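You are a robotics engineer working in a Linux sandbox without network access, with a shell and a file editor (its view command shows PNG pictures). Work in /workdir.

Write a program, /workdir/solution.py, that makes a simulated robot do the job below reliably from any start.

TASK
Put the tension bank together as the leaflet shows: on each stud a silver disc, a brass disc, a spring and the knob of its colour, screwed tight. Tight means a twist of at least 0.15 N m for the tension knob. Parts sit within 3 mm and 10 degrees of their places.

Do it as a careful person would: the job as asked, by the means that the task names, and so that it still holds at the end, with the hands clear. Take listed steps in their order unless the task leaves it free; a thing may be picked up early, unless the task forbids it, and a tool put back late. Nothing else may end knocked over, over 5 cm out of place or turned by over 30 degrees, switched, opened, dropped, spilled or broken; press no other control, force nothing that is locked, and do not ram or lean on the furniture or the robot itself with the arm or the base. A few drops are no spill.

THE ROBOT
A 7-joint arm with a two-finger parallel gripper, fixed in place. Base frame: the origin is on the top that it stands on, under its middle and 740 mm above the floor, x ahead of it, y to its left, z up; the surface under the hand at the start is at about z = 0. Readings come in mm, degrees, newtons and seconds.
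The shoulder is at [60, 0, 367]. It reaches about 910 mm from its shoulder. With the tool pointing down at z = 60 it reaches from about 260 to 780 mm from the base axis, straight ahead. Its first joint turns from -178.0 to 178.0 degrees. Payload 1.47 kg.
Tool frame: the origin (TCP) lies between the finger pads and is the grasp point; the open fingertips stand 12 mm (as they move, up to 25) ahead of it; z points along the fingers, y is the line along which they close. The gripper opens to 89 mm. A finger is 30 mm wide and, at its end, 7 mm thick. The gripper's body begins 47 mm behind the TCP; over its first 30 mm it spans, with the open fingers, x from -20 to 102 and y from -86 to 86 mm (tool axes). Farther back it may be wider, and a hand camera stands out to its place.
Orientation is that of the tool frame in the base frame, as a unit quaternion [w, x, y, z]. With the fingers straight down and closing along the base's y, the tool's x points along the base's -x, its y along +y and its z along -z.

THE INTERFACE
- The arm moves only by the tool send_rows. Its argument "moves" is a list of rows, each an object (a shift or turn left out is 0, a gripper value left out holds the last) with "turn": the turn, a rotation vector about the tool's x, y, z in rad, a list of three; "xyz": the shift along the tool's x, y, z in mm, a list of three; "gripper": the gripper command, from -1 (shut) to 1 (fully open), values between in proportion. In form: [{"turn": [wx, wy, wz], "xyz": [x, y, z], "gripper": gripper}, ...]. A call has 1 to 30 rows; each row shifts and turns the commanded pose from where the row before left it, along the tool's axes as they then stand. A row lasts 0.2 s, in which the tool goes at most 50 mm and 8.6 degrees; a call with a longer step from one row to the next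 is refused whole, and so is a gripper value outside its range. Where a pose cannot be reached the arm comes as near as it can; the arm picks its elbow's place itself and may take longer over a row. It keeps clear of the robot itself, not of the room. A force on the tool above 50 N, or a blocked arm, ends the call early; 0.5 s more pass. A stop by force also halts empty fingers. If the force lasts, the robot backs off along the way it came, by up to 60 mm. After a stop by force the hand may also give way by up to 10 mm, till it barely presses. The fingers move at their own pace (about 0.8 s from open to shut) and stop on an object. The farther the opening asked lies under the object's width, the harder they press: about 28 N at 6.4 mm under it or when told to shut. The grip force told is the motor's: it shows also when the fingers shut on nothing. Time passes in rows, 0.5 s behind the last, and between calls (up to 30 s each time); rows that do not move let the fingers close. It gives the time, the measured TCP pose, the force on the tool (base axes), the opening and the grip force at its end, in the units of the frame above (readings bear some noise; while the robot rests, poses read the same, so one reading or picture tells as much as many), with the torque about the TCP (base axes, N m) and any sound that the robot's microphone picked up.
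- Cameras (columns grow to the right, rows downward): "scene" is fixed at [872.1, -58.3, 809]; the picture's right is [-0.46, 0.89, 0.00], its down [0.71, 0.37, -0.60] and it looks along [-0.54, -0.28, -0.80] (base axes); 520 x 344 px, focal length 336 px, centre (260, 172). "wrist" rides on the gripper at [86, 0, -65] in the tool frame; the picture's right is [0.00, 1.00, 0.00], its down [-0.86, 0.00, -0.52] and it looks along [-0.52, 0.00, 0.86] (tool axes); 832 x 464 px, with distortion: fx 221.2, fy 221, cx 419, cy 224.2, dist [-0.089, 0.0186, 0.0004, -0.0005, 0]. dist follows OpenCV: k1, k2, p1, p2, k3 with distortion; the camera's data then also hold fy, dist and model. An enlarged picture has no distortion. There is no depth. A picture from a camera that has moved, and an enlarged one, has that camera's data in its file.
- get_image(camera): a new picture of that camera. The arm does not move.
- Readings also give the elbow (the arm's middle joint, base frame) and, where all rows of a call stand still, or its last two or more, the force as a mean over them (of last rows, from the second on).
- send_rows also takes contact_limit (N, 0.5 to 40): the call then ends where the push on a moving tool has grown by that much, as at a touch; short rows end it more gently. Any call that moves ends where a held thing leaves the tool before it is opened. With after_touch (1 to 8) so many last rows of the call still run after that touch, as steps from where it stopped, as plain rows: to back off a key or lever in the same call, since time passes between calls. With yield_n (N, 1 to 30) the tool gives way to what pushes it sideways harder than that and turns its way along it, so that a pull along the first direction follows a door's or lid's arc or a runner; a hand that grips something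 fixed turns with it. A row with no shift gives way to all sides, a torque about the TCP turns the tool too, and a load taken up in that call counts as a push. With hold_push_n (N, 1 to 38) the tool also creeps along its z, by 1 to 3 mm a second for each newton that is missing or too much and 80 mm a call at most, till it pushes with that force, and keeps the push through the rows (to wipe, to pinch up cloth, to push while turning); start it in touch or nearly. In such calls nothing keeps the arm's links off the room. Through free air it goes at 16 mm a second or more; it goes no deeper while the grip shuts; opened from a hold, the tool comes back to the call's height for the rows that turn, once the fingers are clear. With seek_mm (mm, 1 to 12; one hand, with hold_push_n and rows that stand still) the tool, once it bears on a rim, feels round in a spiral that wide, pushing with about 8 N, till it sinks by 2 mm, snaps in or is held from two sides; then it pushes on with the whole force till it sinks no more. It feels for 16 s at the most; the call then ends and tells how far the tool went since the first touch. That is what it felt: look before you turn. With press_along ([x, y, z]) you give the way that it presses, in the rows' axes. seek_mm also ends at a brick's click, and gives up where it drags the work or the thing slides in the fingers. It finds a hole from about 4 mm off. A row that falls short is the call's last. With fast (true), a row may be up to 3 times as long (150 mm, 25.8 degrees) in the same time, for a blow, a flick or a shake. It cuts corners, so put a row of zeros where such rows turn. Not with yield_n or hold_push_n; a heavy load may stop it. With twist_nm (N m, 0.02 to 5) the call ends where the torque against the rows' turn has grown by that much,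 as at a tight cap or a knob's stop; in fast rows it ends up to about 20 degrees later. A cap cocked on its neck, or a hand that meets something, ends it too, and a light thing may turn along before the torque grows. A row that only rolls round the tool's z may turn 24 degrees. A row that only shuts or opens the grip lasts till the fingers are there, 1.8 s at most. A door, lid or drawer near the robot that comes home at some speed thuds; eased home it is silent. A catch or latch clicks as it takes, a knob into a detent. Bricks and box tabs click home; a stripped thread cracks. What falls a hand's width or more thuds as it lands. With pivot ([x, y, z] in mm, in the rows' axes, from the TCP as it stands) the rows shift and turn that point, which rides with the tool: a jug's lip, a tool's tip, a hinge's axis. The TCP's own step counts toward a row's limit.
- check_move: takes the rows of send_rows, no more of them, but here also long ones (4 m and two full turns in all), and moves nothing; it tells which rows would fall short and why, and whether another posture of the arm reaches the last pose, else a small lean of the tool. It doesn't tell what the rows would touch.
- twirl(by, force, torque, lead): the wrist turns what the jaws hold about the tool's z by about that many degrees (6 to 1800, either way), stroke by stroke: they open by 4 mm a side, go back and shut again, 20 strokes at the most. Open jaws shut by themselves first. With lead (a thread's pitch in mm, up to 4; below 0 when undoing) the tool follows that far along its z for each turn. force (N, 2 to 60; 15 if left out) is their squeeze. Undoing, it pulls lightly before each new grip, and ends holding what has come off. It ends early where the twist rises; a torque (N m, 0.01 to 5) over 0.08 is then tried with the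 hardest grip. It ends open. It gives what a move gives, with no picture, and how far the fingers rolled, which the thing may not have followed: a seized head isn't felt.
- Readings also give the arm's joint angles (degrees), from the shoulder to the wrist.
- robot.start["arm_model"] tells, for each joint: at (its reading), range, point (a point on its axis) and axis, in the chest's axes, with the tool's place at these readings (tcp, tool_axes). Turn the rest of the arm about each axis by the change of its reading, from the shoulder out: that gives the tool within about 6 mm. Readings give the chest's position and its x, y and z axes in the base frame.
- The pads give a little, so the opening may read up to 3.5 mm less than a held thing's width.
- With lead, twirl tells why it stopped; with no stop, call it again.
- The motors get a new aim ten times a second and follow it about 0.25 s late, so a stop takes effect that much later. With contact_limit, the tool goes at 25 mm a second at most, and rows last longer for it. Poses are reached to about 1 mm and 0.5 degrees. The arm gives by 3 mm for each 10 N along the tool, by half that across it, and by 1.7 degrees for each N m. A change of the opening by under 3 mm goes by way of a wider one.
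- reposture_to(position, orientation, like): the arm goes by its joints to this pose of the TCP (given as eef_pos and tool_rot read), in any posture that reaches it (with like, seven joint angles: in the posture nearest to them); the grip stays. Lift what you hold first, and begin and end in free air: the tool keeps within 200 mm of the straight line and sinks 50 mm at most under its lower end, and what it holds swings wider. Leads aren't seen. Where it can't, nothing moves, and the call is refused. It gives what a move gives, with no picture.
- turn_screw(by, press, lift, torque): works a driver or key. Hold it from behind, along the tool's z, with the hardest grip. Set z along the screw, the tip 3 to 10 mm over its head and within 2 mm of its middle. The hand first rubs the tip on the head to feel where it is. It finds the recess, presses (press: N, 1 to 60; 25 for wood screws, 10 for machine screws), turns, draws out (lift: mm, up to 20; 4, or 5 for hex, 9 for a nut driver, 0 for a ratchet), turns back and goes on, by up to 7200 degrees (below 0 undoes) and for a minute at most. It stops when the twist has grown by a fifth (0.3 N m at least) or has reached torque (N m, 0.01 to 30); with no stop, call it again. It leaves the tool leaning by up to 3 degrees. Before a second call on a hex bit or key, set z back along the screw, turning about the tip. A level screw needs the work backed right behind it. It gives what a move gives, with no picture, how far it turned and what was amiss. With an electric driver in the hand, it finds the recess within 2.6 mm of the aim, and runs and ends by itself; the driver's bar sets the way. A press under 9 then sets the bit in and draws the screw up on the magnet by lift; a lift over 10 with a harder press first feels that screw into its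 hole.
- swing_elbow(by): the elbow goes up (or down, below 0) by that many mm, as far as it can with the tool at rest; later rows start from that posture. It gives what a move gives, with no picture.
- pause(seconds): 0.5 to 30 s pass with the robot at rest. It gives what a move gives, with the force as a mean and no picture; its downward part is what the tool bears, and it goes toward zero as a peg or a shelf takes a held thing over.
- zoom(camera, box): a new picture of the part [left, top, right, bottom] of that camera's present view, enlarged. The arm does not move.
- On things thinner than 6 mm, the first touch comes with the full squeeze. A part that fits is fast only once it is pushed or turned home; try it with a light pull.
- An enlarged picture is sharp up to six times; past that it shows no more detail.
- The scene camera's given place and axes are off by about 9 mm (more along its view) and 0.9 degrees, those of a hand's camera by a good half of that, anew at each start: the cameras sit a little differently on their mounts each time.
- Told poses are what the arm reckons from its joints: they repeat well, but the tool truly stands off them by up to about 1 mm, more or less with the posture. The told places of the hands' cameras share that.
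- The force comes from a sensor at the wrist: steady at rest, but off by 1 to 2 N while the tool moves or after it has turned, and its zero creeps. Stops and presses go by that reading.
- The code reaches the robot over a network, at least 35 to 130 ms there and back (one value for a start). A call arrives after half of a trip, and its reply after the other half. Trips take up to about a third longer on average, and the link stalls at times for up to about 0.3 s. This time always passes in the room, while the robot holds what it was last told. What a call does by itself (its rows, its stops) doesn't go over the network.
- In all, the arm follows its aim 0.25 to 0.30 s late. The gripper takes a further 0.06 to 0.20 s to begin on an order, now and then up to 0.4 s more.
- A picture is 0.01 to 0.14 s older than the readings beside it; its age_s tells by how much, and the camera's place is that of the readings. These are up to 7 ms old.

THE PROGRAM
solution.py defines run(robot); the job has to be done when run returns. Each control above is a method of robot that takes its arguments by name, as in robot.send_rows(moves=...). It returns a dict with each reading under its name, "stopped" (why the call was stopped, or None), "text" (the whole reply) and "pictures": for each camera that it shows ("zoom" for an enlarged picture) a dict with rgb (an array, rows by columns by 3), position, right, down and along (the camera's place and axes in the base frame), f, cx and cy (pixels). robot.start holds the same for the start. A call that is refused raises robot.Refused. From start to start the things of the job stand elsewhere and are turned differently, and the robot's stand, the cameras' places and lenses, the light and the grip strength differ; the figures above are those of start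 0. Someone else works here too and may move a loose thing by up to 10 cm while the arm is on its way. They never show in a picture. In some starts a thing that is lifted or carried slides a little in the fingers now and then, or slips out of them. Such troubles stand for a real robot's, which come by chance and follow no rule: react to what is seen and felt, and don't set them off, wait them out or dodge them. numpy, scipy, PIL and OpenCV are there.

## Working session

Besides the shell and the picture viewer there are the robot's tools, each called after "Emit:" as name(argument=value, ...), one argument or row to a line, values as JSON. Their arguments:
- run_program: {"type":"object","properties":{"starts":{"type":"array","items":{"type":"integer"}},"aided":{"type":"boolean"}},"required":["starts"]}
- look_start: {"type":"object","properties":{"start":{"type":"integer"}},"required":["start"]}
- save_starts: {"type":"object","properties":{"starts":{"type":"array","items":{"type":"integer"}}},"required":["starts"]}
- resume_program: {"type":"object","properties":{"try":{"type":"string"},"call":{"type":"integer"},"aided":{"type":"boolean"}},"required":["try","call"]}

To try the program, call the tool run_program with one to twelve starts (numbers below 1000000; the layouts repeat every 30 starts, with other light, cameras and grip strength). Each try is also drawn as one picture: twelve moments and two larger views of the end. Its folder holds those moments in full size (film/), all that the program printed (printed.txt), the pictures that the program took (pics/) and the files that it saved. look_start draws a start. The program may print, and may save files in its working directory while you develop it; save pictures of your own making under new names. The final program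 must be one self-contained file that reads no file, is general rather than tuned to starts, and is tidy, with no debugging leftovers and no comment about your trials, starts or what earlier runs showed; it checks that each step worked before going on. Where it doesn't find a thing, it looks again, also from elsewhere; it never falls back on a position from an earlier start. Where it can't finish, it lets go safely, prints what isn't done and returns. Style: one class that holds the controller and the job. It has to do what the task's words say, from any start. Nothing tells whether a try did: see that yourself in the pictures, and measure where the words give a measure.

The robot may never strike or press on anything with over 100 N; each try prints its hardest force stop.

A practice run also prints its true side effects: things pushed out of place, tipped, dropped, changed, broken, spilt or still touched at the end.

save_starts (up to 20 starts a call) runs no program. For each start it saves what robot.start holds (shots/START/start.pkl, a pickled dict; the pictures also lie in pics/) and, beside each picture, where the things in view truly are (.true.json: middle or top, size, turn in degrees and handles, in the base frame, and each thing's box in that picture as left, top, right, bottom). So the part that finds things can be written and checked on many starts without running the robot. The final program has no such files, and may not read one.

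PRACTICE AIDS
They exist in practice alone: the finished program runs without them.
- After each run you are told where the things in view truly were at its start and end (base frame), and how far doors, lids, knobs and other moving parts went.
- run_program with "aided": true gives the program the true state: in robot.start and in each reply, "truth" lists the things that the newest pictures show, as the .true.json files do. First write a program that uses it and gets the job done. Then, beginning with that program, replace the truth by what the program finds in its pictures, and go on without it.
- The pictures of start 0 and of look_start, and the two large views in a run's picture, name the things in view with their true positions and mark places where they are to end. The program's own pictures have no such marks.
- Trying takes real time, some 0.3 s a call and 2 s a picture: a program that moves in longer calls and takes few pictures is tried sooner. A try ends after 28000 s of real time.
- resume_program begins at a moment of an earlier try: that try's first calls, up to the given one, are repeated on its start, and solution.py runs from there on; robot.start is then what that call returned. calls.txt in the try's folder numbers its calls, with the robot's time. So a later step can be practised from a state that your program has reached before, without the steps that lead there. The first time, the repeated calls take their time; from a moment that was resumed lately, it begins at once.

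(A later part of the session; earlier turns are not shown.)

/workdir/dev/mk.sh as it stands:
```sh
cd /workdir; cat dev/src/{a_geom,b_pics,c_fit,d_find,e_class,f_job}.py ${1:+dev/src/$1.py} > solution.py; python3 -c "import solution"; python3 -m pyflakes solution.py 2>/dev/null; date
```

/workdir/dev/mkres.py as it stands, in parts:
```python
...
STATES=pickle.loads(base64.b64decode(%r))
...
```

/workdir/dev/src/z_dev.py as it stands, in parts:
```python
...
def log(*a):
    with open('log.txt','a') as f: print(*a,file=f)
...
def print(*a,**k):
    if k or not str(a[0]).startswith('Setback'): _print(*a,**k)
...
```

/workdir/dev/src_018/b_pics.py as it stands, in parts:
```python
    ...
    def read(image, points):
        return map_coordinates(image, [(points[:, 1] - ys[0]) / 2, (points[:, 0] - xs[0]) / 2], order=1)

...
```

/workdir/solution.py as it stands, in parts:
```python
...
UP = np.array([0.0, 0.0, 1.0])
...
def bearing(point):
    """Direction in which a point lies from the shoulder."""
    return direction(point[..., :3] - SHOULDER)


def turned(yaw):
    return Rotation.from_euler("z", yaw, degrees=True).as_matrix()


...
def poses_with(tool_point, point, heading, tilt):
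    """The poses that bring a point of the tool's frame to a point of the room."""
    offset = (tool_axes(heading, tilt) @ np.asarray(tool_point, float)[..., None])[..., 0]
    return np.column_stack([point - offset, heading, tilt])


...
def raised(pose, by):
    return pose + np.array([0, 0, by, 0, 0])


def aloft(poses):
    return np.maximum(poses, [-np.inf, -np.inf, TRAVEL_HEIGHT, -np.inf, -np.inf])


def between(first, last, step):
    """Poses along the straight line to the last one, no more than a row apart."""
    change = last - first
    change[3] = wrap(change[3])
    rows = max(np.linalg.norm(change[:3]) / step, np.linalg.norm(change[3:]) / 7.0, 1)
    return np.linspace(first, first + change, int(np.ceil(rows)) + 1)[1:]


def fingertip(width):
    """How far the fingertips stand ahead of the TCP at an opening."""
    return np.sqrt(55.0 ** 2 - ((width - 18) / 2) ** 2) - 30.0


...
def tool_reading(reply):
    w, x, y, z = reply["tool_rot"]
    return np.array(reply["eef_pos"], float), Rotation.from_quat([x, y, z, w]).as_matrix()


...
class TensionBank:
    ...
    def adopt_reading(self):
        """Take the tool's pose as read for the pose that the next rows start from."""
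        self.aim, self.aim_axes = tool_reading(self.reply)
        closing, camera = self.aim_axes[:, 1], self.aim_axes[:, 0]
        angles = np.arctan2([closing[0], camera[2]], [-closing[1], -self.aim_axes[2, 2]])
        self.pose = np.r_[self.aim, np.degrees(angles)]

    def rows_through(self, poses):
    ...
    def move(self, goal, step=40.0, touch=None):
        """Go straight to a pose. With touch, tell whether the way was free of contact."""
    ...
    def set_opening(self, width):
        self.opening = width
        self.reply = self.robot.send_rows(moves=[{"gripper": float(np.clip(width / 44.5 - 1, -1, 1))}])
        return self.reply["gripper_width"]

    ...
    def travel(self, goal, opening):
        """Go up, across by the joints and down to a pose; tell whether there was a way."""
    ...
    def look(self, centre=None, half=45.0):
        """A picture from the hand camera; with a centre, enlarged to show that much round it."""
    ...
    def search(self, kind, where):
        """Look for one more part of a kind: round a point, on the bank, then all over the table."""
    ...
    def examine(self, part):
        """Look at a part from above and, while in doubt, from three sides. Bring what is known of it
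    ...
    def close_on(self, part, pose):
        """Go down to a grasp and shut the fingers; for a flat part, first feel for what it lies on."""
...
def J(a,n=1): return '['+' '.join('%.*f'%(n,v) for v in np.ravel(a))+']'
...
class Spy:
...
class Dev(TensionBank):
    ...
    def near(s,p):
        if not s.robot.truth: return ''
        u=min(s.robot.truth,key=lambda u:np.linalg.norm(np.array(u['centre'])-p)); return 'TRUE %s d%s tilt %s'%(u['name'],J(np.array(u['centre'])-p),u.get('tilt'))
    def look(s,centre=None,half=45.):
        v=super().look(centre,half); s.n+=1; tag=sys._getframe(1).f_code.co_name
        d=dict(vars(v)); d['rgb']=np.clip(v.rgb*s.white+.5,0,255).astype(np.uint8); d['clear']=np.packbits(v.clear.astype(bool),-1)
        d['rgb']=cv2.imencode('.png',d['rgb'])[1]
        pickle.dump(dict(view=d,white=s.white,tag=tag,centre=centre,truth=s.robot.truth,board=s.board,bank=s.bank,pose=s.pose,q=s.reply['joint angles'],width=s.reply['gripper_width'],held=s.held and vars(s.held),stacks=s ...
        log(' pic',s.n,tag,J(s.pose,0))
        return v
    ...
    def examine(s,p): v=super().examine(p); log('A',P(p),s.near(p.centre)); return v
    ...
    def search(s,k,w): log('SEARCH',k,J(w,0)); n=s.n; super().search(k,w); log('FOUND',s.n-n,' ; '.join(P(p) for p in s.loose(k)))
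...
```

```bash
cd /workdir; export OMP_NUM_THREADS=1 OPENBLAS_NUM_THREADS=1; grep -n 'MOUNT brass 0' -A4 runs/020_start110/log.txt | grep 'pic' | head -4; python3 - <<'E'
import glob,re
# disc set-downs in earlier runs: rotation and outcome
for f in sorted(glob.glob('/workdir/runs/0[12][0-9]*/log.txt')):
    if '020_start68' in f or '020_start73' in f or '020_start110' in f or '020_start89' in f: continue
    L=open(f).read().split('\n')
    for i,l in enumerate(L):
        if l.startswith(('SETDOWN brass','SETDOWN silver')):
            g=[x for x in L[:i] if x.startswith('GRASP')][-1]
            a=next((x for x in L[i:] if x.startswith('A ')),'')
            print(f.split('/')[-2],l[8:-6],'was',g.split('tilt')[-1],'grasp tilt',re.findall(r'\[.*?\]',g)[2].split()[-1],'->',a.split('tilt')[-1])
E
```

```text
197- pic 38 examine [594 387 121 36 5]
223- pic 41 examine [467 373 110 42 5]
251- pic 44 examine [493 197 110 24 5]
279- pic 47 examine [492 196 110 24 5]
013_start1 silver [-0.6 -0.1 16.2] ax[0.09 -0.02 -1.00] was GRASP silver [403.5 190.3 18.5] ax[0.00 0.00 1.00] s0.73 [402.2 189.5 35.0 29.0 5.0] (50, False) grasp tilt 5.0] -> A silver [357.9 236.3 18.5] ax[0.00 0.00 1.00] s0.81
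013_start1 silver [-0.7 -0.1 16.3] ax[0.09 -0.03 -1.00] was GRASP silver [403.5 190.3 18.5] ax[0.00 0.00 1.00] s0.73 [402.2 189.5 35.0 29.0 5.0] (50, False) grasp tilt 5.0] -> A silver [357.9 236.3 18.5] ax[0.00 0.00 1.00] s0.81
013_start1 silver [-0.7 -0.1 16.3] ax[0.09 -0.01 -1.00] was GRASP silver [403.5 190.3 18.5] ax[0.00 0.00 1.00] s0.73 [402.2 189.5 35.0 29.0 5.0] (50, False) grasp tilt 5.0] -> A silver [357.9 236.3 18.5] ax[0.00 0.00 1.00] s0.81
013_start1 silver [-0.7 -0.1 16.3] ax[0.09 -0.01 -1.00] was GRASP silver [403.5 190.3 18.5] ax[0.00 0.00 1.00] s0.73 [402.2 189.5 35.0 29.0 5.0] (50, False) grasp tilt 5.0] -> A silver [357.9 236.3 18.5] ax[0.00 0.00 1.00] s0.81
013_start1 silver [-0.7 -0.1 16.3] ax[0.09 -0.01 -1.00] was GRASP silver [403.5 190.3 18.5] ax[0.00 0.00 1.00] s0.73 [402.2 189.5 35.0 29.0 5.0] (50, False) grasp tilt 5.0] -> A silver [357.9 236.3 18.5] ax[0.00 0.00 1.00] s0.81
013_start1 brass [-1.4 0.0 17.9] ax[0.10 0.00 -1.00] was GRASP brass [632.5 -131.5 18.5] ax[0.00 0.00 1.00] s0.66 [631.0 -131.1 37.0 -12.9 5.0] (50, False) grasp tilt 5.0] -> A brass [679.0 -177.9 18.5] ax[0.00 0.00 1.00] s0.62
013_start1 brass [-1.1 -0.1 17.6] ax[0.09 0.03 -1.00] was GRASP brass [632.5 -131.5 18.5] ax[0.00 0.00 1.00] s0.66 [631.0 -131.1 37.0 -12.9 5.0] (50, False) grasp tilt 5.0] -> A brass [679.0 -177.9 18.5] ax[0.00 0.00 1.00] s0.62
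013_start1 brass [-1.1 -0.1 16.4] ax[0.10 0.01 -1.00] was GRASP brass [632.5 -131.5 18.5] ax[0.00 0.00 1.00] s0.66 [631.0 -131.1 37.0 -12.9 5.0] (50, False) grasp tilt 5.0] -> A brass [679.0 -177.9 18.5] ax[0.00 0.00 1.00] s0.62
013_start1 brass [-1.1 -0.1 16.3] ax[0.09 0.02 -1.00] was GRASP brass [632.5 -131.5 18.5] ax[0.00 0.00 1.00] s0.66 [631.0 -131.1 37.0 -12.9 5.0] (50, False) grasp tilt 5.0] -> A brass [679.0 -177.9 18.5] ax[0.00 0.00 1.00] s0.62
013_start1 brass [-1.0 -0.1 16.2] ax[0.10 0.03 -1.00] was GRASP brass [632.5 -131.5 18.5] ax[0.00 0.00 1.00] s0.66 [631.0 -131.1 37.0 -12.9 5.0] (50, False) grasp tilt 5.0] -> A brass [679.0 -177.9 18.5] ax[0.00 0.00 1.00] s0.62
013_start1 brass [-0.9 -0.1 16.1] ax[0.09 0.02 -1.00] was GRASP brass [632.5 -131.5 18.5] ax[0.00 0.00 1.00] s0.66 [631.0 -131.1 37.0 -12.9 5.0] (50, False) grasp tilt 5.0] -> A brass [679.0 -177.9 18.5] ax[0.00 0.00 1.00] s0.62
013_start1 brass [-0.9 -0.0 16.1] ax[0.09 -0.00 -1.00] was GRASP brass [632.5 -131.5 18.5] ax[0.00 0.00 1.00] s0.66 [631.0 -131.1 37.0 -12.9 5.0] (50, False) grasp tilt 5.0] -> A brass [679.0 -177.9 18.5] ax[0.00 0.00 1.00] s0.62
013_start1 brass [-0.9 -0.1 16.1] ax[0.09 0.02 -1.00] was GRASP brass [632.5 -131.5 18.5] ax[0.00 0.00 1.00] s0.66 [631.0 -131.1 37.0 -12.9 5.0] (50, False) grasp tilt 5.0] -> A brass [679.0 -177.9 18.5] ax[0.00 0.00 1.00] s0.62
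013_start1 brass [-1.1 -0.1 16.2] ax[0.10 0.02 -1.00] was GRASP brass [632.5 -131.5 18.5] ax[0.00 0.00 1.00] s0.66 [631.0 -131.1 37.0 -12.9 5.0] (50, False) grasp tilt 5.0] -> A brass [679.0 -177.9 18.5] ax[0.00 0.00 1.00] s0.62
013_start1 brass [-1.1 -0.1 16.3] ax[0.10 0.02 -1.00] was GRASP brass [632.5 -131.5 18.5] ax[0.00 0.00 1.00] s0.66 [631.0 -131.1 37.0 -12.9 5.0] (50, False) grasp tilt 5.0] -> A brass [679.0 -177.9 18.5] ax[0.00 0.00 1.00] s0.62
013_start1 brass [-1.1 -0.1 16.3] ax[0.10 0.03 -0.99] was GRASP brass [632.5 -131.5 18.5] ax[0.00 0.00 1.00] s0.66 [631.0 -131.1 37.0 -12.9 5.0] (50, False) grasp tilt 5.0] -> A brass [679.0 -177.9 18.5] ax[0.00 0.00 1.00] s0.62
015_start21 silver [-0.3 -0.1 16.5] ax[0.10 0.01 -0.99] was  0 grasp tilt 5.0] ->  0
015_start21 silver [-0.5 -0.0 16.7] ax[0.11 0.01 -0.99] was  0 grasp tilt 5.0] ->  0
015_start21 silver [-0.4 -0.0 14.7] ax[0.12 -0.01 -0.99] was  0 grasp tilt 5.0] ->  0
015_start21 silver [0.1 -0.1 10.1] ax[0.13 -0.01 -0.99] was  0 grasp tilt 5.0] ->  0
015_start21 silver [0.6 -0.1 9.8] ax[0.12 0.01 -0.99] was  0 grasp tilt 5.0] ->  0
015_start21 silver [0.8 -0.1 7.3] ax[0.12 0.00 -0.99] was  0 grasp tilt 5.0] ->  0
015_start21 silver [0.9 -0.1 7.3] ax[0.13 0.00 -0.99] was  0 grasp tilt 5.0] ->  0
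015_start21 silver [0.9 -0.0 3.4] ax[0.13 0.00 -0.99] was  0 grasp tilt 5.0] ->  0
015_start21 silver [1.3 -0.1 3.2] ax[0.13 -0.00 -0.99] was  0 grasp tilt 5.0] ->  0
015_start21 silver [1.6 -0.1 3.0] ax[0.13 -0.00 -0.99] was  0 grasp tilt 5.0] ->  0
017_start13 silver [9.1 0.0 20.0] ax[0.57 -0.00 0.82] was  0 grasp tilt -35.0] ->  180
017_start13 silver [9.1 0.0 20.0] ax[0.57 -0.00 0.82] was  0 grasp tilt -35.0] ->  180
017_start13 silver [9.1 0.0 20.0] ax[0.57 -0.00 0.82] was  0 grasp tilt -35.0] ->  180
017_start13 silver [9.1 0.0 20.0] ax[0.57 -0.00 0.82] was  0 grasp tilt -35.0] ->  180
017_start13 silver [9.1 0.0 20.0] ax[0.57 -0.00 0.82] was  0 grasp tilt -35.0] ->  180
017_start13 silver [9.1 0.0 20.0] ax[0.57 -0.00 0.82] was  0 grasp tilt -35.0] ->  180
017_start13 silver [9.1 0.0 20.0] ax[0.57 -0.00 0.82] was  0 grasp tilt -35.0] ->  180
017_start13 silver [9.1 0.0 20.0] ax[0.57 -0.00 0.82] was  0 grasp tilt -35.0] ->  180
017_start13 silver [9.1 0.0 20.0] ax[0.57 -0.00 0.82] was  0 grasp tilt -35.0] ->  180
017_start13 silver [9.1 0.0 20.0] ax[0.57 -0.00 0.82] was  0 grasp tilt -35.0] ->  180
017_start13 silver [9.1 0.0 20.0] ax[0.57 -0.00 0.82] was  0 grasp tilt -35.0] ->  180
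017_start13 silver [9.1 0.0 20.0] ax[0.57 -0.00 0.82] was  0 grasp tilt -35.0] ->  180
017_start13 silver [9.1 0.0 20.0] ax[0.57 -0.00 0.82] was  0 grasp tilt -35.0] ->  180
017_start13 silver [9.1 0.0 20.0] ax[0.57 -0.00 0.82] was  0 grasp tilt -35.0] ->  180
017_start13 silver [9.1 0.0 20.0] ax[0.57 -0.00 0.82] was  0 grasp tilt -35.0] ->  180
017_start13 silver [9.1 0.0 20.0] ax[0.57 -0.00 0.82] was  0 grasp tilt -35.0] ->  180
017_start13 silver [9.1 0.0 20.0] ax[0.57 -0.00 0.82] was  0 grasp tilt -35.0] ->  180
017_start13 silver [8.5 0.0 19.2] ax[0.57 -0.00 0.82] was  0 grasp tilt -35.0] -> 
017_start13 silver [8.5 0.0 19.2] ax[0.57 -0.00 0.82] was  0 grasp tilt -35.0] -> 
017_start13 silver [8.5 0.0 19.2] ax[0.57 -0.00 0.82] was  0 grasp tilt -35.0] -> 
017_start13 silver [8.5 0.0 19.2] ax[0.57 -0.00 0.82] was  0 grasp tilt -35.0] -> 
017_start13 silver [8.5 0.0 19.2] ax[0.57 -0.00 0.82] was  0 grasp tilt -35.0] -> 
017_start13 silver [8.5 0.0 19.2] ax[0.57 -0.00 0.82] was  0 grasp tilt -35.0] -> 
017_start13 silver [8.5 0.0 19.2] ax[0.57 -0.00 0.82] was  0 grasp tilt -35.0] -> 
017_start13 silver [8.5 0.0 19.2] ax[0.57 -0.00 0.82] was  0 grasp tilt -35.0] -> 
017_start13 silver [8.5 0.0 19.2] ax[0.57 -0.00 0.82] was  0 grasp tilt -35.0] -> 
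017_start13 silver [8.5 0.0 19.2] ax[0.57 -0.00 0.82] was  0 grasp tilt -35.0] -> 
017_start13 silver [8.5 0.0 19.2] ax[0.57 -0.00 0.82] was  0 grasp tilt -35.0] -> 
017_start13 silver [8.5 0.0 19.2] ax[0.57 -0.00 0.82] was  0 grasp tilt -35.0] -> 
017_start13 silver [8.5 0.0 19.2] ax[0.57 -0.00 0.82] was  0 grasp tilt -35.0] -> 
017_start15 silver [8.6 0.0 18.7] ax[0.57 -0.00 0.82] was  0 grasp tilt -35.0] ->  180
017_start15 silver [8.6 0.0 18.7] ax[0.57 -0.00 0.82] was  0 grasp tilt -35.0] ->  180
017_start15 silver [8.6 0.0 18.7] ax[0.57 -0.00 0.82] was  0 grasp tilt -35.0] ->  180
017_start15 silver [8.6 0.0 18.7] ax[0.57 -0.00 0.82] was  0 grasp tilt -35.0] ->  180
017_start15 silver [8.6 0.0 18.7] ax[0.57 -0.00 0.82] was  0 grasp tilt -35.0] ->  180
017_start15 silver [8.6 0.0 18.7] ax[0.57 -0.00 0.82] was  0 grasp tilt -35.0] ->  180
017_start15 silver [8.6 0.0 18.7] ax[0.57 -0.00 0.82] was  0 grasp tilt -35.0] ->  180
017_start15 silver [8.6 0.0 18.7] ax[0.57 -0.00 0.82] was  0 grasp tilt -35.0] ->  180
017_start15 silver [8.6 0.0 18.7] ax[0.57 -0.00 0.82] was  0 grasp tilt -35.0] ->  180
017_start15 silver [8.6 0.0 18.7] ax[0.57 -0.00 0.82] was  0 grasp tilt -35.0] ->  180
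017_start15 silver [8.6 0.0 18.7] ax[0.57 -0.00 0.82] was  0 grasp tilt -35.0] ->  180
017_start15 silver [8.6 0.0 18.7] ax[0.57 -0.00 0.82] was  0 grasp tilt -35.0] ->  180
017_start15 silver [8.6 0.0 18.7] ax[0.57 -0.00 0.82] was  0 grasp tilt -35.0] ->  180
017_start15 silver [14.5 -0.0 25.1] ax[0.57 0.00 0.82] was  180 grasp tilt -35.0] -> 
017_start15 silver [14.5 -0.0 25.1] ax[0.57 0.00 0.82] was  180 grasp tilt -35.0] -> 
017_start15 silver [14.5 -0.0 25.1] ax[0.57 0.00 0.82] was  180 grasp tilt -35.0] -> 
017_start15 silver [14.5 -0.0 25.1] ax[0.57 0.00 0.82] was  180 grasp tilt -35.0] -> 
017_start15 silver [14.5 -0.0 25.1] ax[0.57 0.00 0.82] was  180 grasp tilt -35.0] -> 
017_start15 silver [14.5 -0.0 25.1] ax[0.57 0.00 0.82] was  180 grasp tilt -35.0] -> 
017_start15 silver [14.5 -0.0 25.1] ax[0.57 0.00 0.82] was  180 grasp tilt -35.0] -> 
017_start15 silver [14.5 -0.0 25.1] ax[0.57 0.00 0.82] was  180 grasp tilt -35.0] -> 
017_start15 silver [14.5 -0.0 25.1] ax[0.57 0.00 0.82] was  180 grasp tilt -35.0] -> 
017_start15 silver [14.5 -0.0 25.1] ax[0.57 0.00 0.82] was  180 grasp tilt -35.0] -> 
017_start15 silver [14.5 -0.0 25.1] ax[0.57 0.00 0.82] was  180 grasp tilt -35.0] -> 
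017_start19 silver [8.9 0.0 18.6] ax[0.58 0.00 0.82] was  0 grasp tilt -35.0] ->  180
017_start29 silver [9.1 -0.0 19.1] ax[0.57 -0.00 0.82] was  0 grasp tilt -35.0] -> 
017_start29 silver [9.1 -0.0 19.1] ax[0.57 -0.00 0.82] was  0 grasp tilt -35.0] -> 
017_start29 silver [9.1 -0.0 19.1] ax[0.57 -0.00 0.82] was  0 grasp tilt -35.0] -> 
017_start29 silver [9.1 -0.0 19.1] ax[0.57 -0.00 0.82] was  0 grasp tilt -35.0] -> 
017_start29 silver [9.1 -0.0 19.1] ax[0.57 -0.00 0.82] was  0 grasp tilt -35.0] -> 
017_start29 silver [9.1 -0.0 19.1] ax[0.57 -0.00 0.82] was  0 grasp tilt -35.0] -> 
017_start29 silver [9.1 -0.0 19.1] ax[0.57 -0.00 0.82] was  0 grasp tilt -35.0] -> 
017_start29 silver [9.1 -0.0 19.1] ax[0.57 -0.00 0.82] was  0 grasp tilt -35.0] -> 
017_start29 silver [9.1 -0.0 19.1] ax[0.57 -0.00 0.82] was  0 grasp tilt -35.0] -> 
017_start29 silver [9.1 -0.0 19.1] ax[0.57 -0.00 0.82] was  0 grasp tilt -35.0] -> 
017_start29 silver [9.1 -0.0 19.1] ax[0.57 -0.00 0.82] was  0 grasp tilt -35.0] -> 
017_start29 silver [9.1 -0.0 19.1] ax[0.57 -0.00 0.82] was  0 grasp tilt -35.0] -> 
017_start29 silver [9.1 -0.0 19.1] ax[0.57 -0.00 0.82] was  0 grasp tilt -35.0] -> 
017_start29 silver [9.1 -0.0 19.1] ax[0.57 -0.00 0.82] was  0 grasp tilt -35.0] -> 
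017_start29 silver [9.1 -0.0 19.1] ax[0.57 -0.00 0.82] was  0 grasp tilt -35.0] -> 
017_start29 silver [9.1 -0.0 19.1] ax[0.57 -0.00 0.82] was  0 grasp tilt -35.0] -> 
017_start29 silver [9.1 -0.0 19.1] ax[0.57 -0.00 0.82] was  0 grasp tilt -35.0] -> 
017_start29 silver [9.1 -0.0 19.1] ax[0.57 -0.00 0.82] was  0 grasp tilt -35.0] -> 
017_start29 silver [9.1 -0.0 19.1] ax[0.57 -0.00 0.82] was  0 grasp tilt -35.0] -> 
017_start29 silver [9.1 -0.0 19.1] ax[0.57 -0.00 0.82] was  0 grasp tilt -35.0] -> 
017_start29 silver [9.1 -0.0 19.1] ax[0.57 -0.00 0.82] was  0 grasp tilt -35.0] -> 
017_start29 silver [9.1 -0.0 19.1] ax[0.57 -0.00 0.82] was  0 grasp tilt -35.0] -> 
017_start29 silver [9.1 -0.0 19.1] ax[0.57 -0.00 0.82] was  0 grasp tilt -35.0] -> 
017_start29 silver [9.1 -0.0 19.1] ax[0.57 -0.00 0.82] was  0 grasp tilt -35.0] -> 
017_start29 silver [9.1 -0.0 19.1] ax[0.57 -0.00 0.82] was  0 grasp tilt -35.0] -> 
017_start29 silver [9.1 -0.0 19.1] ax[0.57 -0.00 0.82] was  0 grasp tilt -35.0] -> 
017_start29 silver [9.1 -0.0 19.1] ax[0.57 -0.00 0.82] was  0 grasp tilt -35.0] -> 
017_start29 silver [9.1 -0.0 19.1] ax[0.57 -0.00 0.82] was  0 grasp tilt -35.0] -> 
017_start29 silver [9.1 -0.0 19.1] ax[0.57 -0.00 0.82] was  0 grasp tilt -35.0] -> 
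017_start3 silver [1.0 -0.0 23.8] ax[0.64 0.00 0.76] was  22 grasp tilt -20.0] ->  180
017_start3 brass [-10.5 0.0 17.5] ax[-0.91 -0.00 0.42] was  0 grasp tilt 65.0] ->  0
017_start4 brass [7.6 -0.0 19.6] ax[0.57 0.00 0.82] was  0 grasp tilt -35.0] -> 
017_start4 brass [7.6 -0.0 19.6] ax[0.57 0.00 0.82] was  0 grasp tilt -35.0] -> 
017_start4 brass [7.6 -0.0 19.6] ax[0.57 0.00 0.82] was  0 grasp tilt -35.0] -> 
017_start4 brass [7.6 -0.0 19.6] ax[0.57 0.00 0.82] was  0 grasp tilt -35.0] -> 
017_start4 brass [7.6 -0.0 19.6] ax[0.57 0.00 0.82] was  0 grasp tilt -35.0] -> 
017_start4 brass [7.6 -0.0 19.6] ax[0.57 0.00 0.82] was  0 grasp tilt -35.0] -> 
017_start4 brass [7.6 -0.0 19.6] ax[0.57 0.00 0.82] was  0 grasp tilt -35.0] -> 
017_start4 brass [7.6 -0.0 19.6] ax[0.57 0.00 0.82] was  0 grasp tilt -35.0] -> 
017_start4 brass [7.6 -0.0 19.6] ax[0.57 0.00 0.82] was  0 grasp tilt -35.0] -> 
017_start4 brass [7.6 -0.0 19.6] ax[0.57 0.00 0.82] was  0 grasp tilt -35.0] -> 
017_start4 brass [7.6 -0.0 19.6] ax[0.57 0.00 0.82] was  0 grasp tilt -35.0] -> 
017_start4 brass [7.6 -0.0 19.6] ax[0.57 0.00 0.82] was  0 grasp tilt -35.0] -> 
017_start4 brass [7.6 -0.0 19.6] ax[0.57 0.00 0.82] was  0 grasp tilt -35.0] -> 
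017_start4 brass [7.6 -0.0 19.6] ax[0.57 0.00 0.82] was  0 grasp tilt -35.0] -> 
017_start4 brass [7.6 -0.0 19.6] ax[0.57 0.00 0.82] was  0 grasp tilt -35.0] -> 
017_start4 brass [7.6 -0.0 19.6] ax[0.57 0.00 0.82] was  0 grasp tilt -35.0] -> 
017_start4 brass [7.6 -0.0 19.6] ax[0.57 0.00 0.82] was  0 grasp tilt -35.0] -> 
017_start4 brass [7.6 -0.0 19.6] ax[0.57 0.00 0.82] was  0 grasp tilt -35.0] -> 
017_start4 brass [7.6 -0.0 19.6] ax[0.57 0.00 0.82] was  0 grasp tilt -35.0] -> 
017_start4 brass [7.6 -0.0 19.6] ax[0.57 0.00 0.82] was  0 grasp tilt -35.0] -> 
017_start4 brass [7.6 -0.0 19.6] ax[0.57 0.00 0.82] was  0 grasp tilt -35.0] -> 
017_start4 brass [7.6 -0.0 19.6] ax[0.57 0.00 0.82] was  0 grasp tilt -35.0] -> 
017_start4 brass [7.6 -0.0 19.6] ax[0.57 0.00 0.82] was  0 grasp tilt -35.0] -> 
017_start4 brass [7.6 -0.0 19.6] ax[0.57 0.00 0.82] was  0 grasp tilt -35.0] -> 
017_start4 brass [7.6 -0.0 19.6] ax[0.57 0.00 0.82] was  0 grasp tilt -35.0] -> 
017_start4 brass [7.6 -0.0 19.6] ax[0.57 0.00 0.82] was  0 grasp tilt -35.0] -> 
017_start4 brass [7.6 -0.0 19.6] ax[0.57 0.00 0.82] was  0 grasp tilt -35.0] -> 
017_start4 brass [7.6 -0.0 19.6] ax[0.57 0.00 0.82] was  0 grasp tilt -35.0] -> 
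017_start4 brass [7.6 -0.0 19.6] ax[0.57 0.00 0.82] was  0 grasp tilt -35.0] -> 
017_start6 brass [8.1 0.0 19.7] ax[0.58 -0.00 0.82] was  0 grasp tilt -35.0] -> 
017_start6 brass [8.1 0.0 19.7] ax[0.58 -0.00 0.82] was  0 grasp tilt -35.0] -> 
017_start6 brass [8.1 0.0 19.7] ax[0.58 -0.00 0.82] was  0 grasp tilt -35.0] -> 
017_start6 brass [8.1 0.0 19.7] ax[0.58 -0.00 0.82] was  0 grasp tilt -35.0] -> 
017_start6 brass [8.1 0.0 19.7] ax[0.58 -0.00 0.82] was  0 grasp tilt -35.0] -> 
017_start6 brass [8.1 0.0 19.7] ax[0.58 -0.00 0.82] was  0 grasp tilt -35.0] -> 
017_start6 brass [8.1 0.0 19.7] ax[0.58 -0.00 0.82] was  0 grasp tilt -35.0] -> 
017_start6 brass [8.1 0.0 19.7] ax[0.58 -0.00 0.82] was  0 grasp tilt -35.0] -> 
017_start6 brass [8.1 0.0 19.7] ax[0.58 -0.00 0.82] was  0 grasp tilt -35.0] -> 
017_start6 brass [8.1 0.0 19.7] ax[0.58 -0.00 0.82] was  0 grasp tilt -35.0] -> 
017_start6 brass [8.1 0.0 19.7] ax[0.58 -0.00 0.82] was  0 grasp tilt -35.0] -> 
017_start6 brass [8.1 0.0 19.7] ax[0.58 -0.00 0.82] was  0 grasp tilt -35.0] -> 
017_start6 brass [8.1 0.0 19.7] ax[0.58 -0.00 0.82] was  0 grasp tilt -35.0] -> 
017_start6 brass [8.1 0.0 19.7] ax[0.58 -0.00 0.82] was  0 grasp tilt -35.0] -> 
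017_start6 brass [8.1 0.0 19.7] ax[0.58 -0.00 0.82] was  0 grasp tilt -35.0] -> 
017_start6 brass [8.1 0.0 19.7] ax[0.58 -0.00 0.82] was  0 grasp tilt -35.0] -> 
017_start6 brass [8.1 0.0 19.7] ax[0.58 -0.00 0.82] was  0 grasp tilt -35.0] -> 
017_start6 brass [8.1 0.0 19.7] ax[0.58 -0.00 0.82] was  0 grasp tilt -35.0] -> 
017_start6 brass [8.1 0.0 19.7] ax[0.58 -0.00 0.82] was  0 grasp tilt -35.0] -> 
017_start6 brass [8.1 0.0 19.7] ax[0.58 -0.00 0.82] was  0 grasp tilt -35.0] -> 
017_start6 brass [8.1 0.0 19.7] ax[0.58 -0.00 0.82] was  0 grasp tilt -35.0] -> 
017_start6 brass [8.1 0.0 19.7] ax[0.58 -0.00 0.82] was  0 grasp tilt -35.0] -> 
017_start6 brass [8.1 0.0 19.7] ax[0.58 -0.00 0.82] was  0 grasp tilt -35.0] -> 
017_start6 brass [8.1 0.0 19.7] ax[0.58 -0.00 0.82] was  0 grasp tilt -35.0] -> 
017_start6 brass [8.1 0.0 19.7] ax[0.58 -0.00 0.82] was  0 grasp tilt -35.0] -> 
017_start6 brass [8.1 0.0 19.7] ax[0.58 -0.00 0.82] was  0 grasp tilt -35.0] -> 
017_start6 brass [8.1 0.0 19.7] ax[0.58 -0.00 0.82] was  0 grasp tilt -35.0] -> 
017_start6 brass [8.1 0.0 19.7] ax[0.58 -0.00 0.82] was  0 grasp tilt -35.0] -> 
017_start6 brass [8.1 0.0 19.7] ax[0.58 -0.00 0.82] was  0 grasp tilt -35.0] -> 
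017_start7 brass [8.1 -0.0 19.9] ax[0.58 0.00 0.82] was  0 grasp tilt -35.0] -> 
017_start7 brass [8.1 -0.0 19.9] ax[0.58 0.00 0.82] was  0 grasp tilt -35.0] -> 
017_start7 brass [8.1 -0.0 19.9] ax[0.58 0.00 0.82] was  0 grasp tilt -35.0] -> 
017_start7 brass [8.1 -0.0 19.9] ax[0.58 0.00 0.82] was  0 grasp tilt -35.0] -> 
017_start7 brass [8.1 -0.0 19.9] ax[0.58 0.00 0.82] was  0 grasp tilt -35.0] -> 
017_start7 brass [8.1 -0.0 19.9] ax[0.58 0.00 0.82] was  0 grasp tilt -35.0] -> 
017_start7 brass [8.1 -0.0 19.9] ax[0.58 0.00 0.82] was  0 grasp tilt -35.0] -> 
017_start7 brass [8.1 -0.0 19.9] ax[0.58 0.00 0.82] was  0 grasp tilt -35.0] -> 
017_start7 brass [8.1 -0.0 19.9] ax[0.58 0.00 0.82] was  0 grasp tilt -35.0] -> 
017_start7 brass [8.1 -0.0 19.9] ax[0.58 0.00 0.82] was  0 grasp tilt -35.0] -> 
017_start7 brass [8.1 -0.0 19.9] ax[0.58 0.00 0.82] was  0 grasp tilt -35.0] -> 
017_start7 brass [8.1 -0.0 19.9] ax[0.58 0.00 0.82] was  0 grasp tilt -35.0] -> 
017_start7 brass [8.1 -0.0 19.9] ax[0.58 0.00 0.82] was  0 grasp tilt -35.0] -> 
017_start7 brass [8.1 -0.0 19.9] ax[0.58 0.00 0.82] was  0 grasp tilt -35.0] -> 
017_start7 brass [8.1 -0.0 19.9] ax[0.58 0.00 0.82] was  0 grasp tilt -35.0] -> 
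017_start7 brass [8.1 -0.0 19.9] ax[0.58 0.00 0.82] was  0 grasp tilt -35.0] -> 
017_start7 brass [8.1 -0.0 19.9] ax[0.58 0.00 0.82] was  0 grasp tilt -35.0] -> 
017_start7 brass [8.1 -0.0 19.9] ax[0.58 0.00 0.82] was  0 grasp tilt -35.0] -> 
017_start7 brass [8.1 -0.0 19.9] ax[0.58 0.00 0.82] was  0 grasp tilt -35.0] -> 
017_start7 brass [8.1 -0.0 19.9] ax[0.58 0.00 0.82] was  0 grasp tilt -35.0] -> 
017_start7 brass [8.1 -0.0 19.9] ax[0.58 0.00 0.82] was  0 grasp tilt -35.0] -> 
017_start7 brass [8.1 -0.0 19.9] ax[0.58 0.00 0.82] was  0 grasp tilt -35.0] -> 
017_start7 brass [8.1 -0.0 19.9] ax[0.58 0.00 0.82] was  0 grasp tilt -35.0] -> 
017_start7 brass [8.1 -0.0 19.9] ax[0.58 0.00 0.82] was  0 grasp tilt -35.0] -> 
017_start7 brass [8.1 -0.0 19.9] ax[0.58 0.00 0.82] was  0 grasp tilt -35.0] -> 
017_start7 brass [8.1 -0.0 19.9] ax[0.58 0.00 0.82] was  0 grasp tilt -35.0] -> 
017_start7 brass [8.1 -0.0 19.9] ax[0.58 0.00 0.82] was  0 grasp tilt -35.0] -> 
017_start8 brass [9.5 -0.0 16.2] ax[0.57 -0.00 0.82] was  0 grasp tilt -35.0] -> 
017_start8 brass [9.5 -0.0 16.2] ax[0.57 -0.00 0.82] was  0 grasp tilt -35.0] -> 
017_start8 brass [9.5 -0.0 16.2] ax[0.57 -0.00 0.82] was  0 grasp tilt -35.0] -> 
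017_start8 brass [9.5 -0.0 16.2] ax[0.57 -0.00 0.82] was  0 grasp tilt -35.0] -> 
017_start8 brass [9.5 -0.0 16.2] ax[0.57 -0.00 0.82] was  0 grasp tilt -35.0] -> 
017_start8 brass [9.5 -0.0 16.2] ax[0.57 -0.00 0.82] was  0 grasp tilt -35.0] -> 
017_start8 brass [9.5 -0.0 16.2] ax[0.57 -0.00 0.82] was  0 grasp tilt -35.0] -> 
017_start8 brass [9.5 -0.0 16.2] ax[0.57 -0.00 0.82] was  0 grasp tilt -35.0] -> 
017_start8 brass [9.5 -0.0 16.2] ax[0.57 -0.00 0.82] was  0 grasp tilt -35.0] -> 
017_start8 brass [9.5 -0.0 16.2] ax[0.57 -0.00 0.82] was  0 grasp tilt -35.0] -> 
017_start8 brass [9.5 -0.0 16.2] ax[0.57 -0.00 0.82] was  0 grasp tilt -35.0] -> 
017_start8 brass [9.5 -0.0 16.2] ax[0.57 -0.00 0.82] was  0 grasp tilt -35.0] -> 
017_start8 brass [9.5 -0.0 16.2] ax[0.57 -0.00 0.82] was  0 grasp tilt -35.0] -> 
017_start8 brass [9.5 -0.0 16.2] ax[0.57 -0.00 0.82] was  0 grasp tilt -35.0] -> 
017_start8 brass [9.5 -0.0 16.2] ax[0.57 -0.00 0.82] was  0 grasp tilt -35.0] -> 
017_start8 brass [9.5 -0.0 16.2] ax[0.57 -0.00 0.82] was  0 grasp tilt -35.0] -> 
017_start8 brass [9.5 -0.0 16.2] ax[0.57 -0.00 0.82] was  0 grasp tilt -35.0] -> 
017_start8 brass [9.5 -0.0 16.2] ax[0.57 -0.00 0.82] was  0 grasp tilt -35.0] -> 
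017_start8 brass [9.5 -0.0 16.2] ax[0.57 -0.00 0.82] was  0 grasp tilt -35.0] -> 
017_start8 brass [9.5 -0.0 16.2] ax[0.57 -0.00 0.82] was  0 grasp tilt -35.0] -> 
017_start8 brass [9.5 -0.0 16.2] ax[0.57 -0.00 0.82] was  0 grasp tilt -35.0] -> 
017_start8 brass [9.5 -0.0 16.2] ax[0.57 -0.00 0.82] was  0 grasp tilt -35.0] -> 
017_start8 brass [9.5 -0.0 16.2] ax[0.57 -0.00 0.82] was  0 grasp tilt -35.0] -> 
017_start8 brass [9.5 -0.0 16.2] ax[0.57 -0.00 0.82] was  0 grasp tilt -35.0] -> 
017_start8 brass [9.5 -0.0 16.2] ax[0.57 -0.00 0.82] was  0 grasp tilt -35.0] -> 
017_start8 brass [9.5 -0.0 16.2] ax[0.57 -0.00 0.82] was  0 grasp tilt -35.0] -> 
017_start8 brass [9.5 -0.0 16.2] ax[0.57 -0.00 0.82] was  0 grasp tilt -35.0] -> 
018_start64 silver [13.7 -0.0 24.8] ax[0.50 -0.00 0.87] was  180 grasp tilt -30.0] ->  180
018_start64 silver [-13.7 0.0 22.1] ax[-0.91 0.00 0.42] was  180 grasp tilt 65.0] ->  0
018_start64 silver [12.7 -0.0 23.3] ax[0.50 -0.00 0.87] was  180 grasp tilt -30.0] ->  0
018_start66 silver [13.9 -0.0 22.2] ax[0.90 0.00 0.44] was  46 grasp tilt -25.0] ->  180
018_start66 silver [13.6 -0.0 25.2] ax[0.57 -0.00 0.82] was  180 grasp tilt -35.0] ->  180
018_start66 silver [-13.9 0.0 21.4] ax[-0.91 0.00 0.42] was  180 grasp tilt 65.0] ->  0
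018_start75 silver [10.5 -0.0 22.1] ax[0.71 -0.00 0.70] was  33 grasp tilt -20.0] ->  180
018_start75 silver [-14.7 -0.0 22.0] ax[-0.91 -0.00 0.42] was  180 grasp tilt 65.0] ->  0
020_start114 silver [13.6 -0.0 24.9] ax[0.57 -0.00 0.82] was  180 grasp tilt -35.0] ->  180
020_start114 silver [-14.1 0.0 21.7] ax[-0.91 0.00 0.42] was  180 grasp tilt 65.0] ->  0
```

```bash
cd /workdir; export OMP_NUM_THREADS=1 OPENBLAS_NUM_THREADS=1; python3 dev/mkres.py 0 020_start110:44; cat >> solution.py <<'E'
_run0=run
def run(robot):
    C=Dev.__new__(Dev); C.robot=Spy(robot); C.reply=robot.start
    vars(C).update(list(STATES.values())[0]); C.adopt_reading()
    spot=np.array([547.,220,10.5])
    for squeeze,press,tilt,back in ((None,10,68,20),(None,6,68,20),(2.0,4,68,20),(2.0,4,60,22),(None,10,60,22)):
        part=min(C.parts,key=lambda p:np.linalg.norm(p.centre-spot)); C.set_opening(50)
        C.examine(part); 
        h=bearing(part.centre); pose=poses_with([-8,0,fingertip(32)-1.5],part.centre*[1,1,0]+10.2*UP,[h],[0])[0]
        C.travel(aloft(pose),50); C.move(raised(pose,38)); C.close_on(part,pose); w=C.held.width
        P0=poses_with(C.held.centre,np.array([580.,235,8+15.5]),[bearing(np.array([580.,235,0]))],[tilt])[0]
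        C.move(raised(C.pose,40)); print('travel',C.travel(aloft(P0),w)); C.move(raised(P0,20)); free=C.move(raised(P0,-3),step=2,touch=3)
        log('TOUCH',free,J(C.pose-P0))
        if squeeze: C.set_opening(32-squeeze); log('grip',C.reply['finger_force'])
        sh=-back*np.r_[turned(P0[3])[:,0],0,0]
        rows=C.rows_through(between(C.pose,C.pose+sh,1.5))
        C.reply=C.robot.send_rows(moves=rows,hold_push_n=press,press_along=(-UP@C.aim_axes).tolist()); C.adopt_reading()
        at,ax=tool_reading(C.reply); c=at+ax@C.held.centre; C.look(c,40); log('LEVERED',squeeze,press,tilt,C.near(c),'w',C.reply['gripper_width'],C.reply['finger_force'])
        C.set_opening(w+14); C.held=None; C.move(raised(C.pose,50),step=15); C.search('brass',c); spot=c
        log('RESULT',C.near(c))
E
```

```text
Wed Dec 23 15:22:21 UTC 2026
020_start110 call 196
```

Emit:
resume_program(
  try="020_start110",
  call=196,
  aided=true,
)

```text
start 110: the program crashed; ended at 493 s after 120 calls; force stops 0; side effects: none; picture: runs/027_start110/film.png
truly, at the start (base frame, mm): lower tension disc middle [250.0, 420.0, 19.0], turned 0.0 degrees; upper tension disc middle [640.0, 420.0, 19.0], turned 0.0 degrees; cone spring middle [133.0, 331.0, 16.0], turned 126.0 degrees; lower tension disc middle [185.0, 420.0, 19.0], turned 0.0 degrees; upper tension disc middle [705.0, 420.0, 19.0], turned 0.0 degrees; cone spring middle [347.0, 454.0, 16.0], turned 72.0 degrees; lower tension disc middle [250.0, 355.0, 19.0], turned 0.0 degrees; upper tension disc middle [640.0, 355.0, 19.0], turned 0.0 degrees; cone spring middle [453.0, 422.0, 16.0], turned -160.0 degrees; lower tension disc middle [185.0, 355.0, 19.0], turned 0.0 degrees; upper tension disc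 middle [705.0, 355.0, 19.0], turned 0.0 degrees; cone spring middle [402.0, 451.0, 16.0], turned -17.0 degrees; tension knob middle [457.0, 125.0, 8.0], turned 37.0 degrees; tension knob middle [587.0, 454.0, 16.0], turned 74.0 degrees; tension knob middle [395.0, 208.0, 16.0], turned -107.0 degrees; tension knob middle [797.0, 236.0, 16.0], turned -120.0 degrees
truly, at the end (base frame, mm): lower tension disc middle [478.0, 335.0, 31.0], turned -29.0 degrees; upper tension disc middle [556.0, 225.0, 11.0], turned -51.0 degrees; cone spring middle [133.0, 331.0, 16.0], turned 126.0 degrees; lower tension disc middle [412.0, 335.0, 31.0], turned -33.0 degrees; upper tension disc middle [705.0, 420.0, 19.0], turned 0.0 degrees; cone spring middle [347.0, 454.0, 16.0], turned 72.0 degrees; lower tension disc middle [542.0, 335.0, 31.0], turned -31.0 degrees; upper tension disc middle [640.0, 355.0, 19.0], turned 0.0 degrees; cone spring middle [453.0, 422.0, 16.0], turned -160.0 degrees; lower tension disc middle [347.0, 335.0, 31.0], turned -73.0 degrees; upper tension disc middle [705.0, 355.0, 19.0], turned 0.0 degrees; cone spring middle [402.0, 451.0, 16.0], turned -17.0 degrees; tension knob middle [457.0, 125.0, 8.0], turned 37.0 degrees; tension knob middle [587.0, 454.0, 16.0], turned 74.0 degrees; tension knob middle [797.0, 236.0, 16.0], turned -120.0 degrees; tension bank board middle [445.0, 305.0, 10.0], turned 0.0 degrees
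travel True
travel False
travel True
travel True
travel True
Traceback (most recent call last):
  File "solution.py", line 1675, in run
    C.set_opening(w+14); C.held=None; C.move(raised(C.pose,50),step=15); C.search('brass',c); spot=c
                                      ~~~~~~^^^^^^^^^^^^^^^^^^^^^^^^^^^
  File "solution.py", line 760, in move
    raise Setback(f"a move ended early ({stopped or 'it was hindered'})")
<run_path>.Setback: a move ended early (it was hindered)
```

```bash
cd /workdir; grep -B2 -A1 'TOUCH\|LEVERED' runs/021_start110/log.txt | grep -v '^--\|pic' | cut -c1-230; grep RESULT runs/021_start110/log.txt
```

```text
grep: runs/021_start110/log.txt: No such file or directory
grep: runs/021_start110/log.txt: No such file or directory
```

```bash
cd /workdir; ls runs | tail -22 | tr '\n' ' '; grep -B3 -A1 'TOUCH\|LEVERED' runs/027_start110/log.txt | grep -v '^--\|pic' | cut -c1-250 | sed 's/stopped in row/stop/; s/the force on the tool changed by as much as was asked//'; grep RESULT runs/027_start110/log.txt; tail -2 runs/027_start110/log.txt | cut -c1-400
```

```text
018_start67 018_start68 018_start70 018_start71 018_start73 018_start75 018_start79 018_start89 019_start89 020_start106 020_start110 020_start114 020_start117 020_start64 020_start67 020_start68 020_start71 020_start73 020_start89 020_start90 020_start92 027_start110   #16 reposture_to t315 r3.8 [563.9 227.8 119.5] q [24 55 0 134 -0 -77 -1] w30.8 F [0.4 0.1 -0.8] 
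  #17 send_rows t316 r1.3 [564.0 228.0 60.4] q [24 67 1 125 0 -80 -1] w30.8 F [0.5 0.3 -0.6] 
  #18 send_rows t319 r4.4 [564.4 228.1 39.7] q [24 71 1 122 0 -80 -1] w30.8 F [0.1 -0.2 0.5] stop 13: 
TOUCH False [0.3 0.3 -0.6 -0.3 -0.1]
  #19 send_rows t323 r9.5 [547.3 220.6 34.1] q [24 73 1 123 0 -84 -1] w30.8 F [-1.5 -0.4 6.0] 
LEVERED None 10 68 TRUE upper tension disc d[2.6 1.2 3.5] tilt 54 w 30.8 20.7
  #21 send_rows t324 r3.3 [547.1 220.5 34.0] q [24 73 1 123 0 -84 -1] w45.2 F [0.2 0.0 0.1] 
REFUSED reposture_to it found no way there; nothing moved
  #41 send_rows t357 r3.1 [564.1 227.6 60.0] q [24 67 0 125 -0 -80 0] w30.8 F [0.5 0.2 -0.4] 
  #42 send_rows t360 r4.6 [564.3 228.0 39.0] q [24 71 0 121 -0 -80 0] w30.8 F [0.0 -0.2 0.3] stop 13: 
TOUCH False [0.1 0.1 -1.3 -0.1 -0.0]
  #43 send_rows t364 r10.0 [548.5 221.1 37.1] q [24 72 0 123 0 -84 -0] w30.8 F [1.6 0.5 5.4] 
LEVERED None 6 68 TRUE upper tension disc d[1.5 0.8 2.6] tilt 111 w 30.8 21.0
  #45 send_rows t365 r3.4 [548.4 221.1 37.1] q [24 72 0 123 0 -84 -0] w45.2 F [0.1 0.0 0.1] 
  #64 reposture_to t397 r3.5 [563.9 228.0 119.7] q [24 55 0 134 -0 -76 -1] w30.8 F [0.5 0.1 -0.5] 
  #65 send_rows t399 r1.4 [563.7 227.8 60.2] q [24 67 1 125 0 -80 -1] w30.8 F [0.4 0.4 -0.8] 
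  #66 send_rows t402 r4.3 [564.2 227.6 39.3] q [24 71 1 121 0 -81 -1] w30.8 F [0.1 -0.3 0.4] stop 13: 
TOUCH False [0.1 -0.2 -0.8 -0.3 0.1]
  #67 send_rows t403 r1.9 [564.2 227.6 39.3] q [24 71 1 121 0 -81 -1] w30.0 F [0.1 -0.2 0.0] 
grip 0.2
  #68 send_rows t407 r8.4 [548.9 220.9 30.9] q [24 73 1 122 -0 -84 -1] w29.6 F [3.1 1.5 3.7] 
LEVERED 2.0 4 68 TRUE upper tension disc d[27.0 12.8 -3.6] tilt 180 w 29.6 0.1
  #70 send_rows t408 r4.0 [548.5 220.7 30.8] q [24 74 1 122 -0 -84 -1] w44.9 F [-0.3 0.2 0.2] 
  #89 reposture_to t440 r3.3 [566.8 228.8 119.6] q [24 48 -0 136 0 -64 0] w30.8 F [0.3 0.1 -0.6] 
  #90 send_rows t441 r1.4 [566.8 229.3 62.9] q [24 59 0 129 0 -68 0] w30.8 F [0.4 0.1 -0.6] 
  #91 send_rows t444 r4.6 [566.8 229.1 41.4] q [24 64 0 126 0 -70 -0] w30.8 F [-0.1 -0.2 0.5] stop 13: 
TOUCH False [0.2 0.1 -1.2 -0.1 -0.1]
  #92 send_rows t446 r1.9 [566.8 229.1 41.3] q [24 64 0 126 0 -70 -0] w29.6 F [-0.2 -0.3 0.2] 
grip 0.0
  #93 send_rows t450 r9.1 [548.5 220.7 33.2] q [24 66 0 128 0 -74 -0] w29.6 F [2.1 1.0 3.3] 
LEVERED 2.0 4 60 TRUE upper tension disc d[28.0 13.2 -3.1] tilt 180 w 29.6 0.1
  #95 send_rows t451 r4.3 [547.8 218.9 32.6] q [24 66 0 128 0 -74 -0] w44.5 F [2.0 -1.0 2.7] 
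  #114 reposture_to t481 r3.6 [566.3 229.0 119.8] q [25 48 -0 136 -0 -64 0] w30.8 F [0.5 0.1 -0.2] 
  #115 send_rows t482 r1.8 [566.2 228.6 62.7] q [24 60 -0 129 -0 -69 0] w30.8 F [0.7 0.2 -0.1] 
  #116 send_rows t486 r5.7 [566.4 228.9 42.0] q [24 64 -0 126 0 -70 0] w30.8 F [-0.1 0.2 0.5] stop 13: 
TOUCH False [0.0 0.0 -0.9 0.0 -0.0]
  #117 send_rows t489 r13.1 [547.0 220.0 35.8] q [24 65 -0 128 -0 -74 0] w30.8 F [-2.0 -0.5 7.4] 
LEVERED None 10 60 TRUE upper tension disc d[3.2 1.7 4.4] tilt 56 w 30.8 20.7
  #119 send_rows t491 r3.7 [546.7 219.9 35.6] q [24 65 -0 128 -0 -74 0] w45.2 F [0.1 0.0 -0.1] 
RESULT TRUE upper tension disc d[-4.4 -1.8 -6.5] tilt 0
RESULT TRUE upper tension disc d[-11.5 -4.2 -9.4] tilt 180
RESULT TRUE upper tension disc d[27.0 12.8 -3.6] tilt 180
RESULT TRUE upper tension disc d[28.0 13.2 -3.1] tilt 180
  #119 send_rows t491 r3.7 [546.7 219.9 35.6] q [24 65 -0 128 -0 -74 0] w45.2 F [0.1 0.0 -0.1] 
  #120 send_rows t493 r1.8 [546.1 219.7 81.8] q [24 55 0 136 -0 -71 0] w45.2 F [0.0 -0.1 -0.2] 
```

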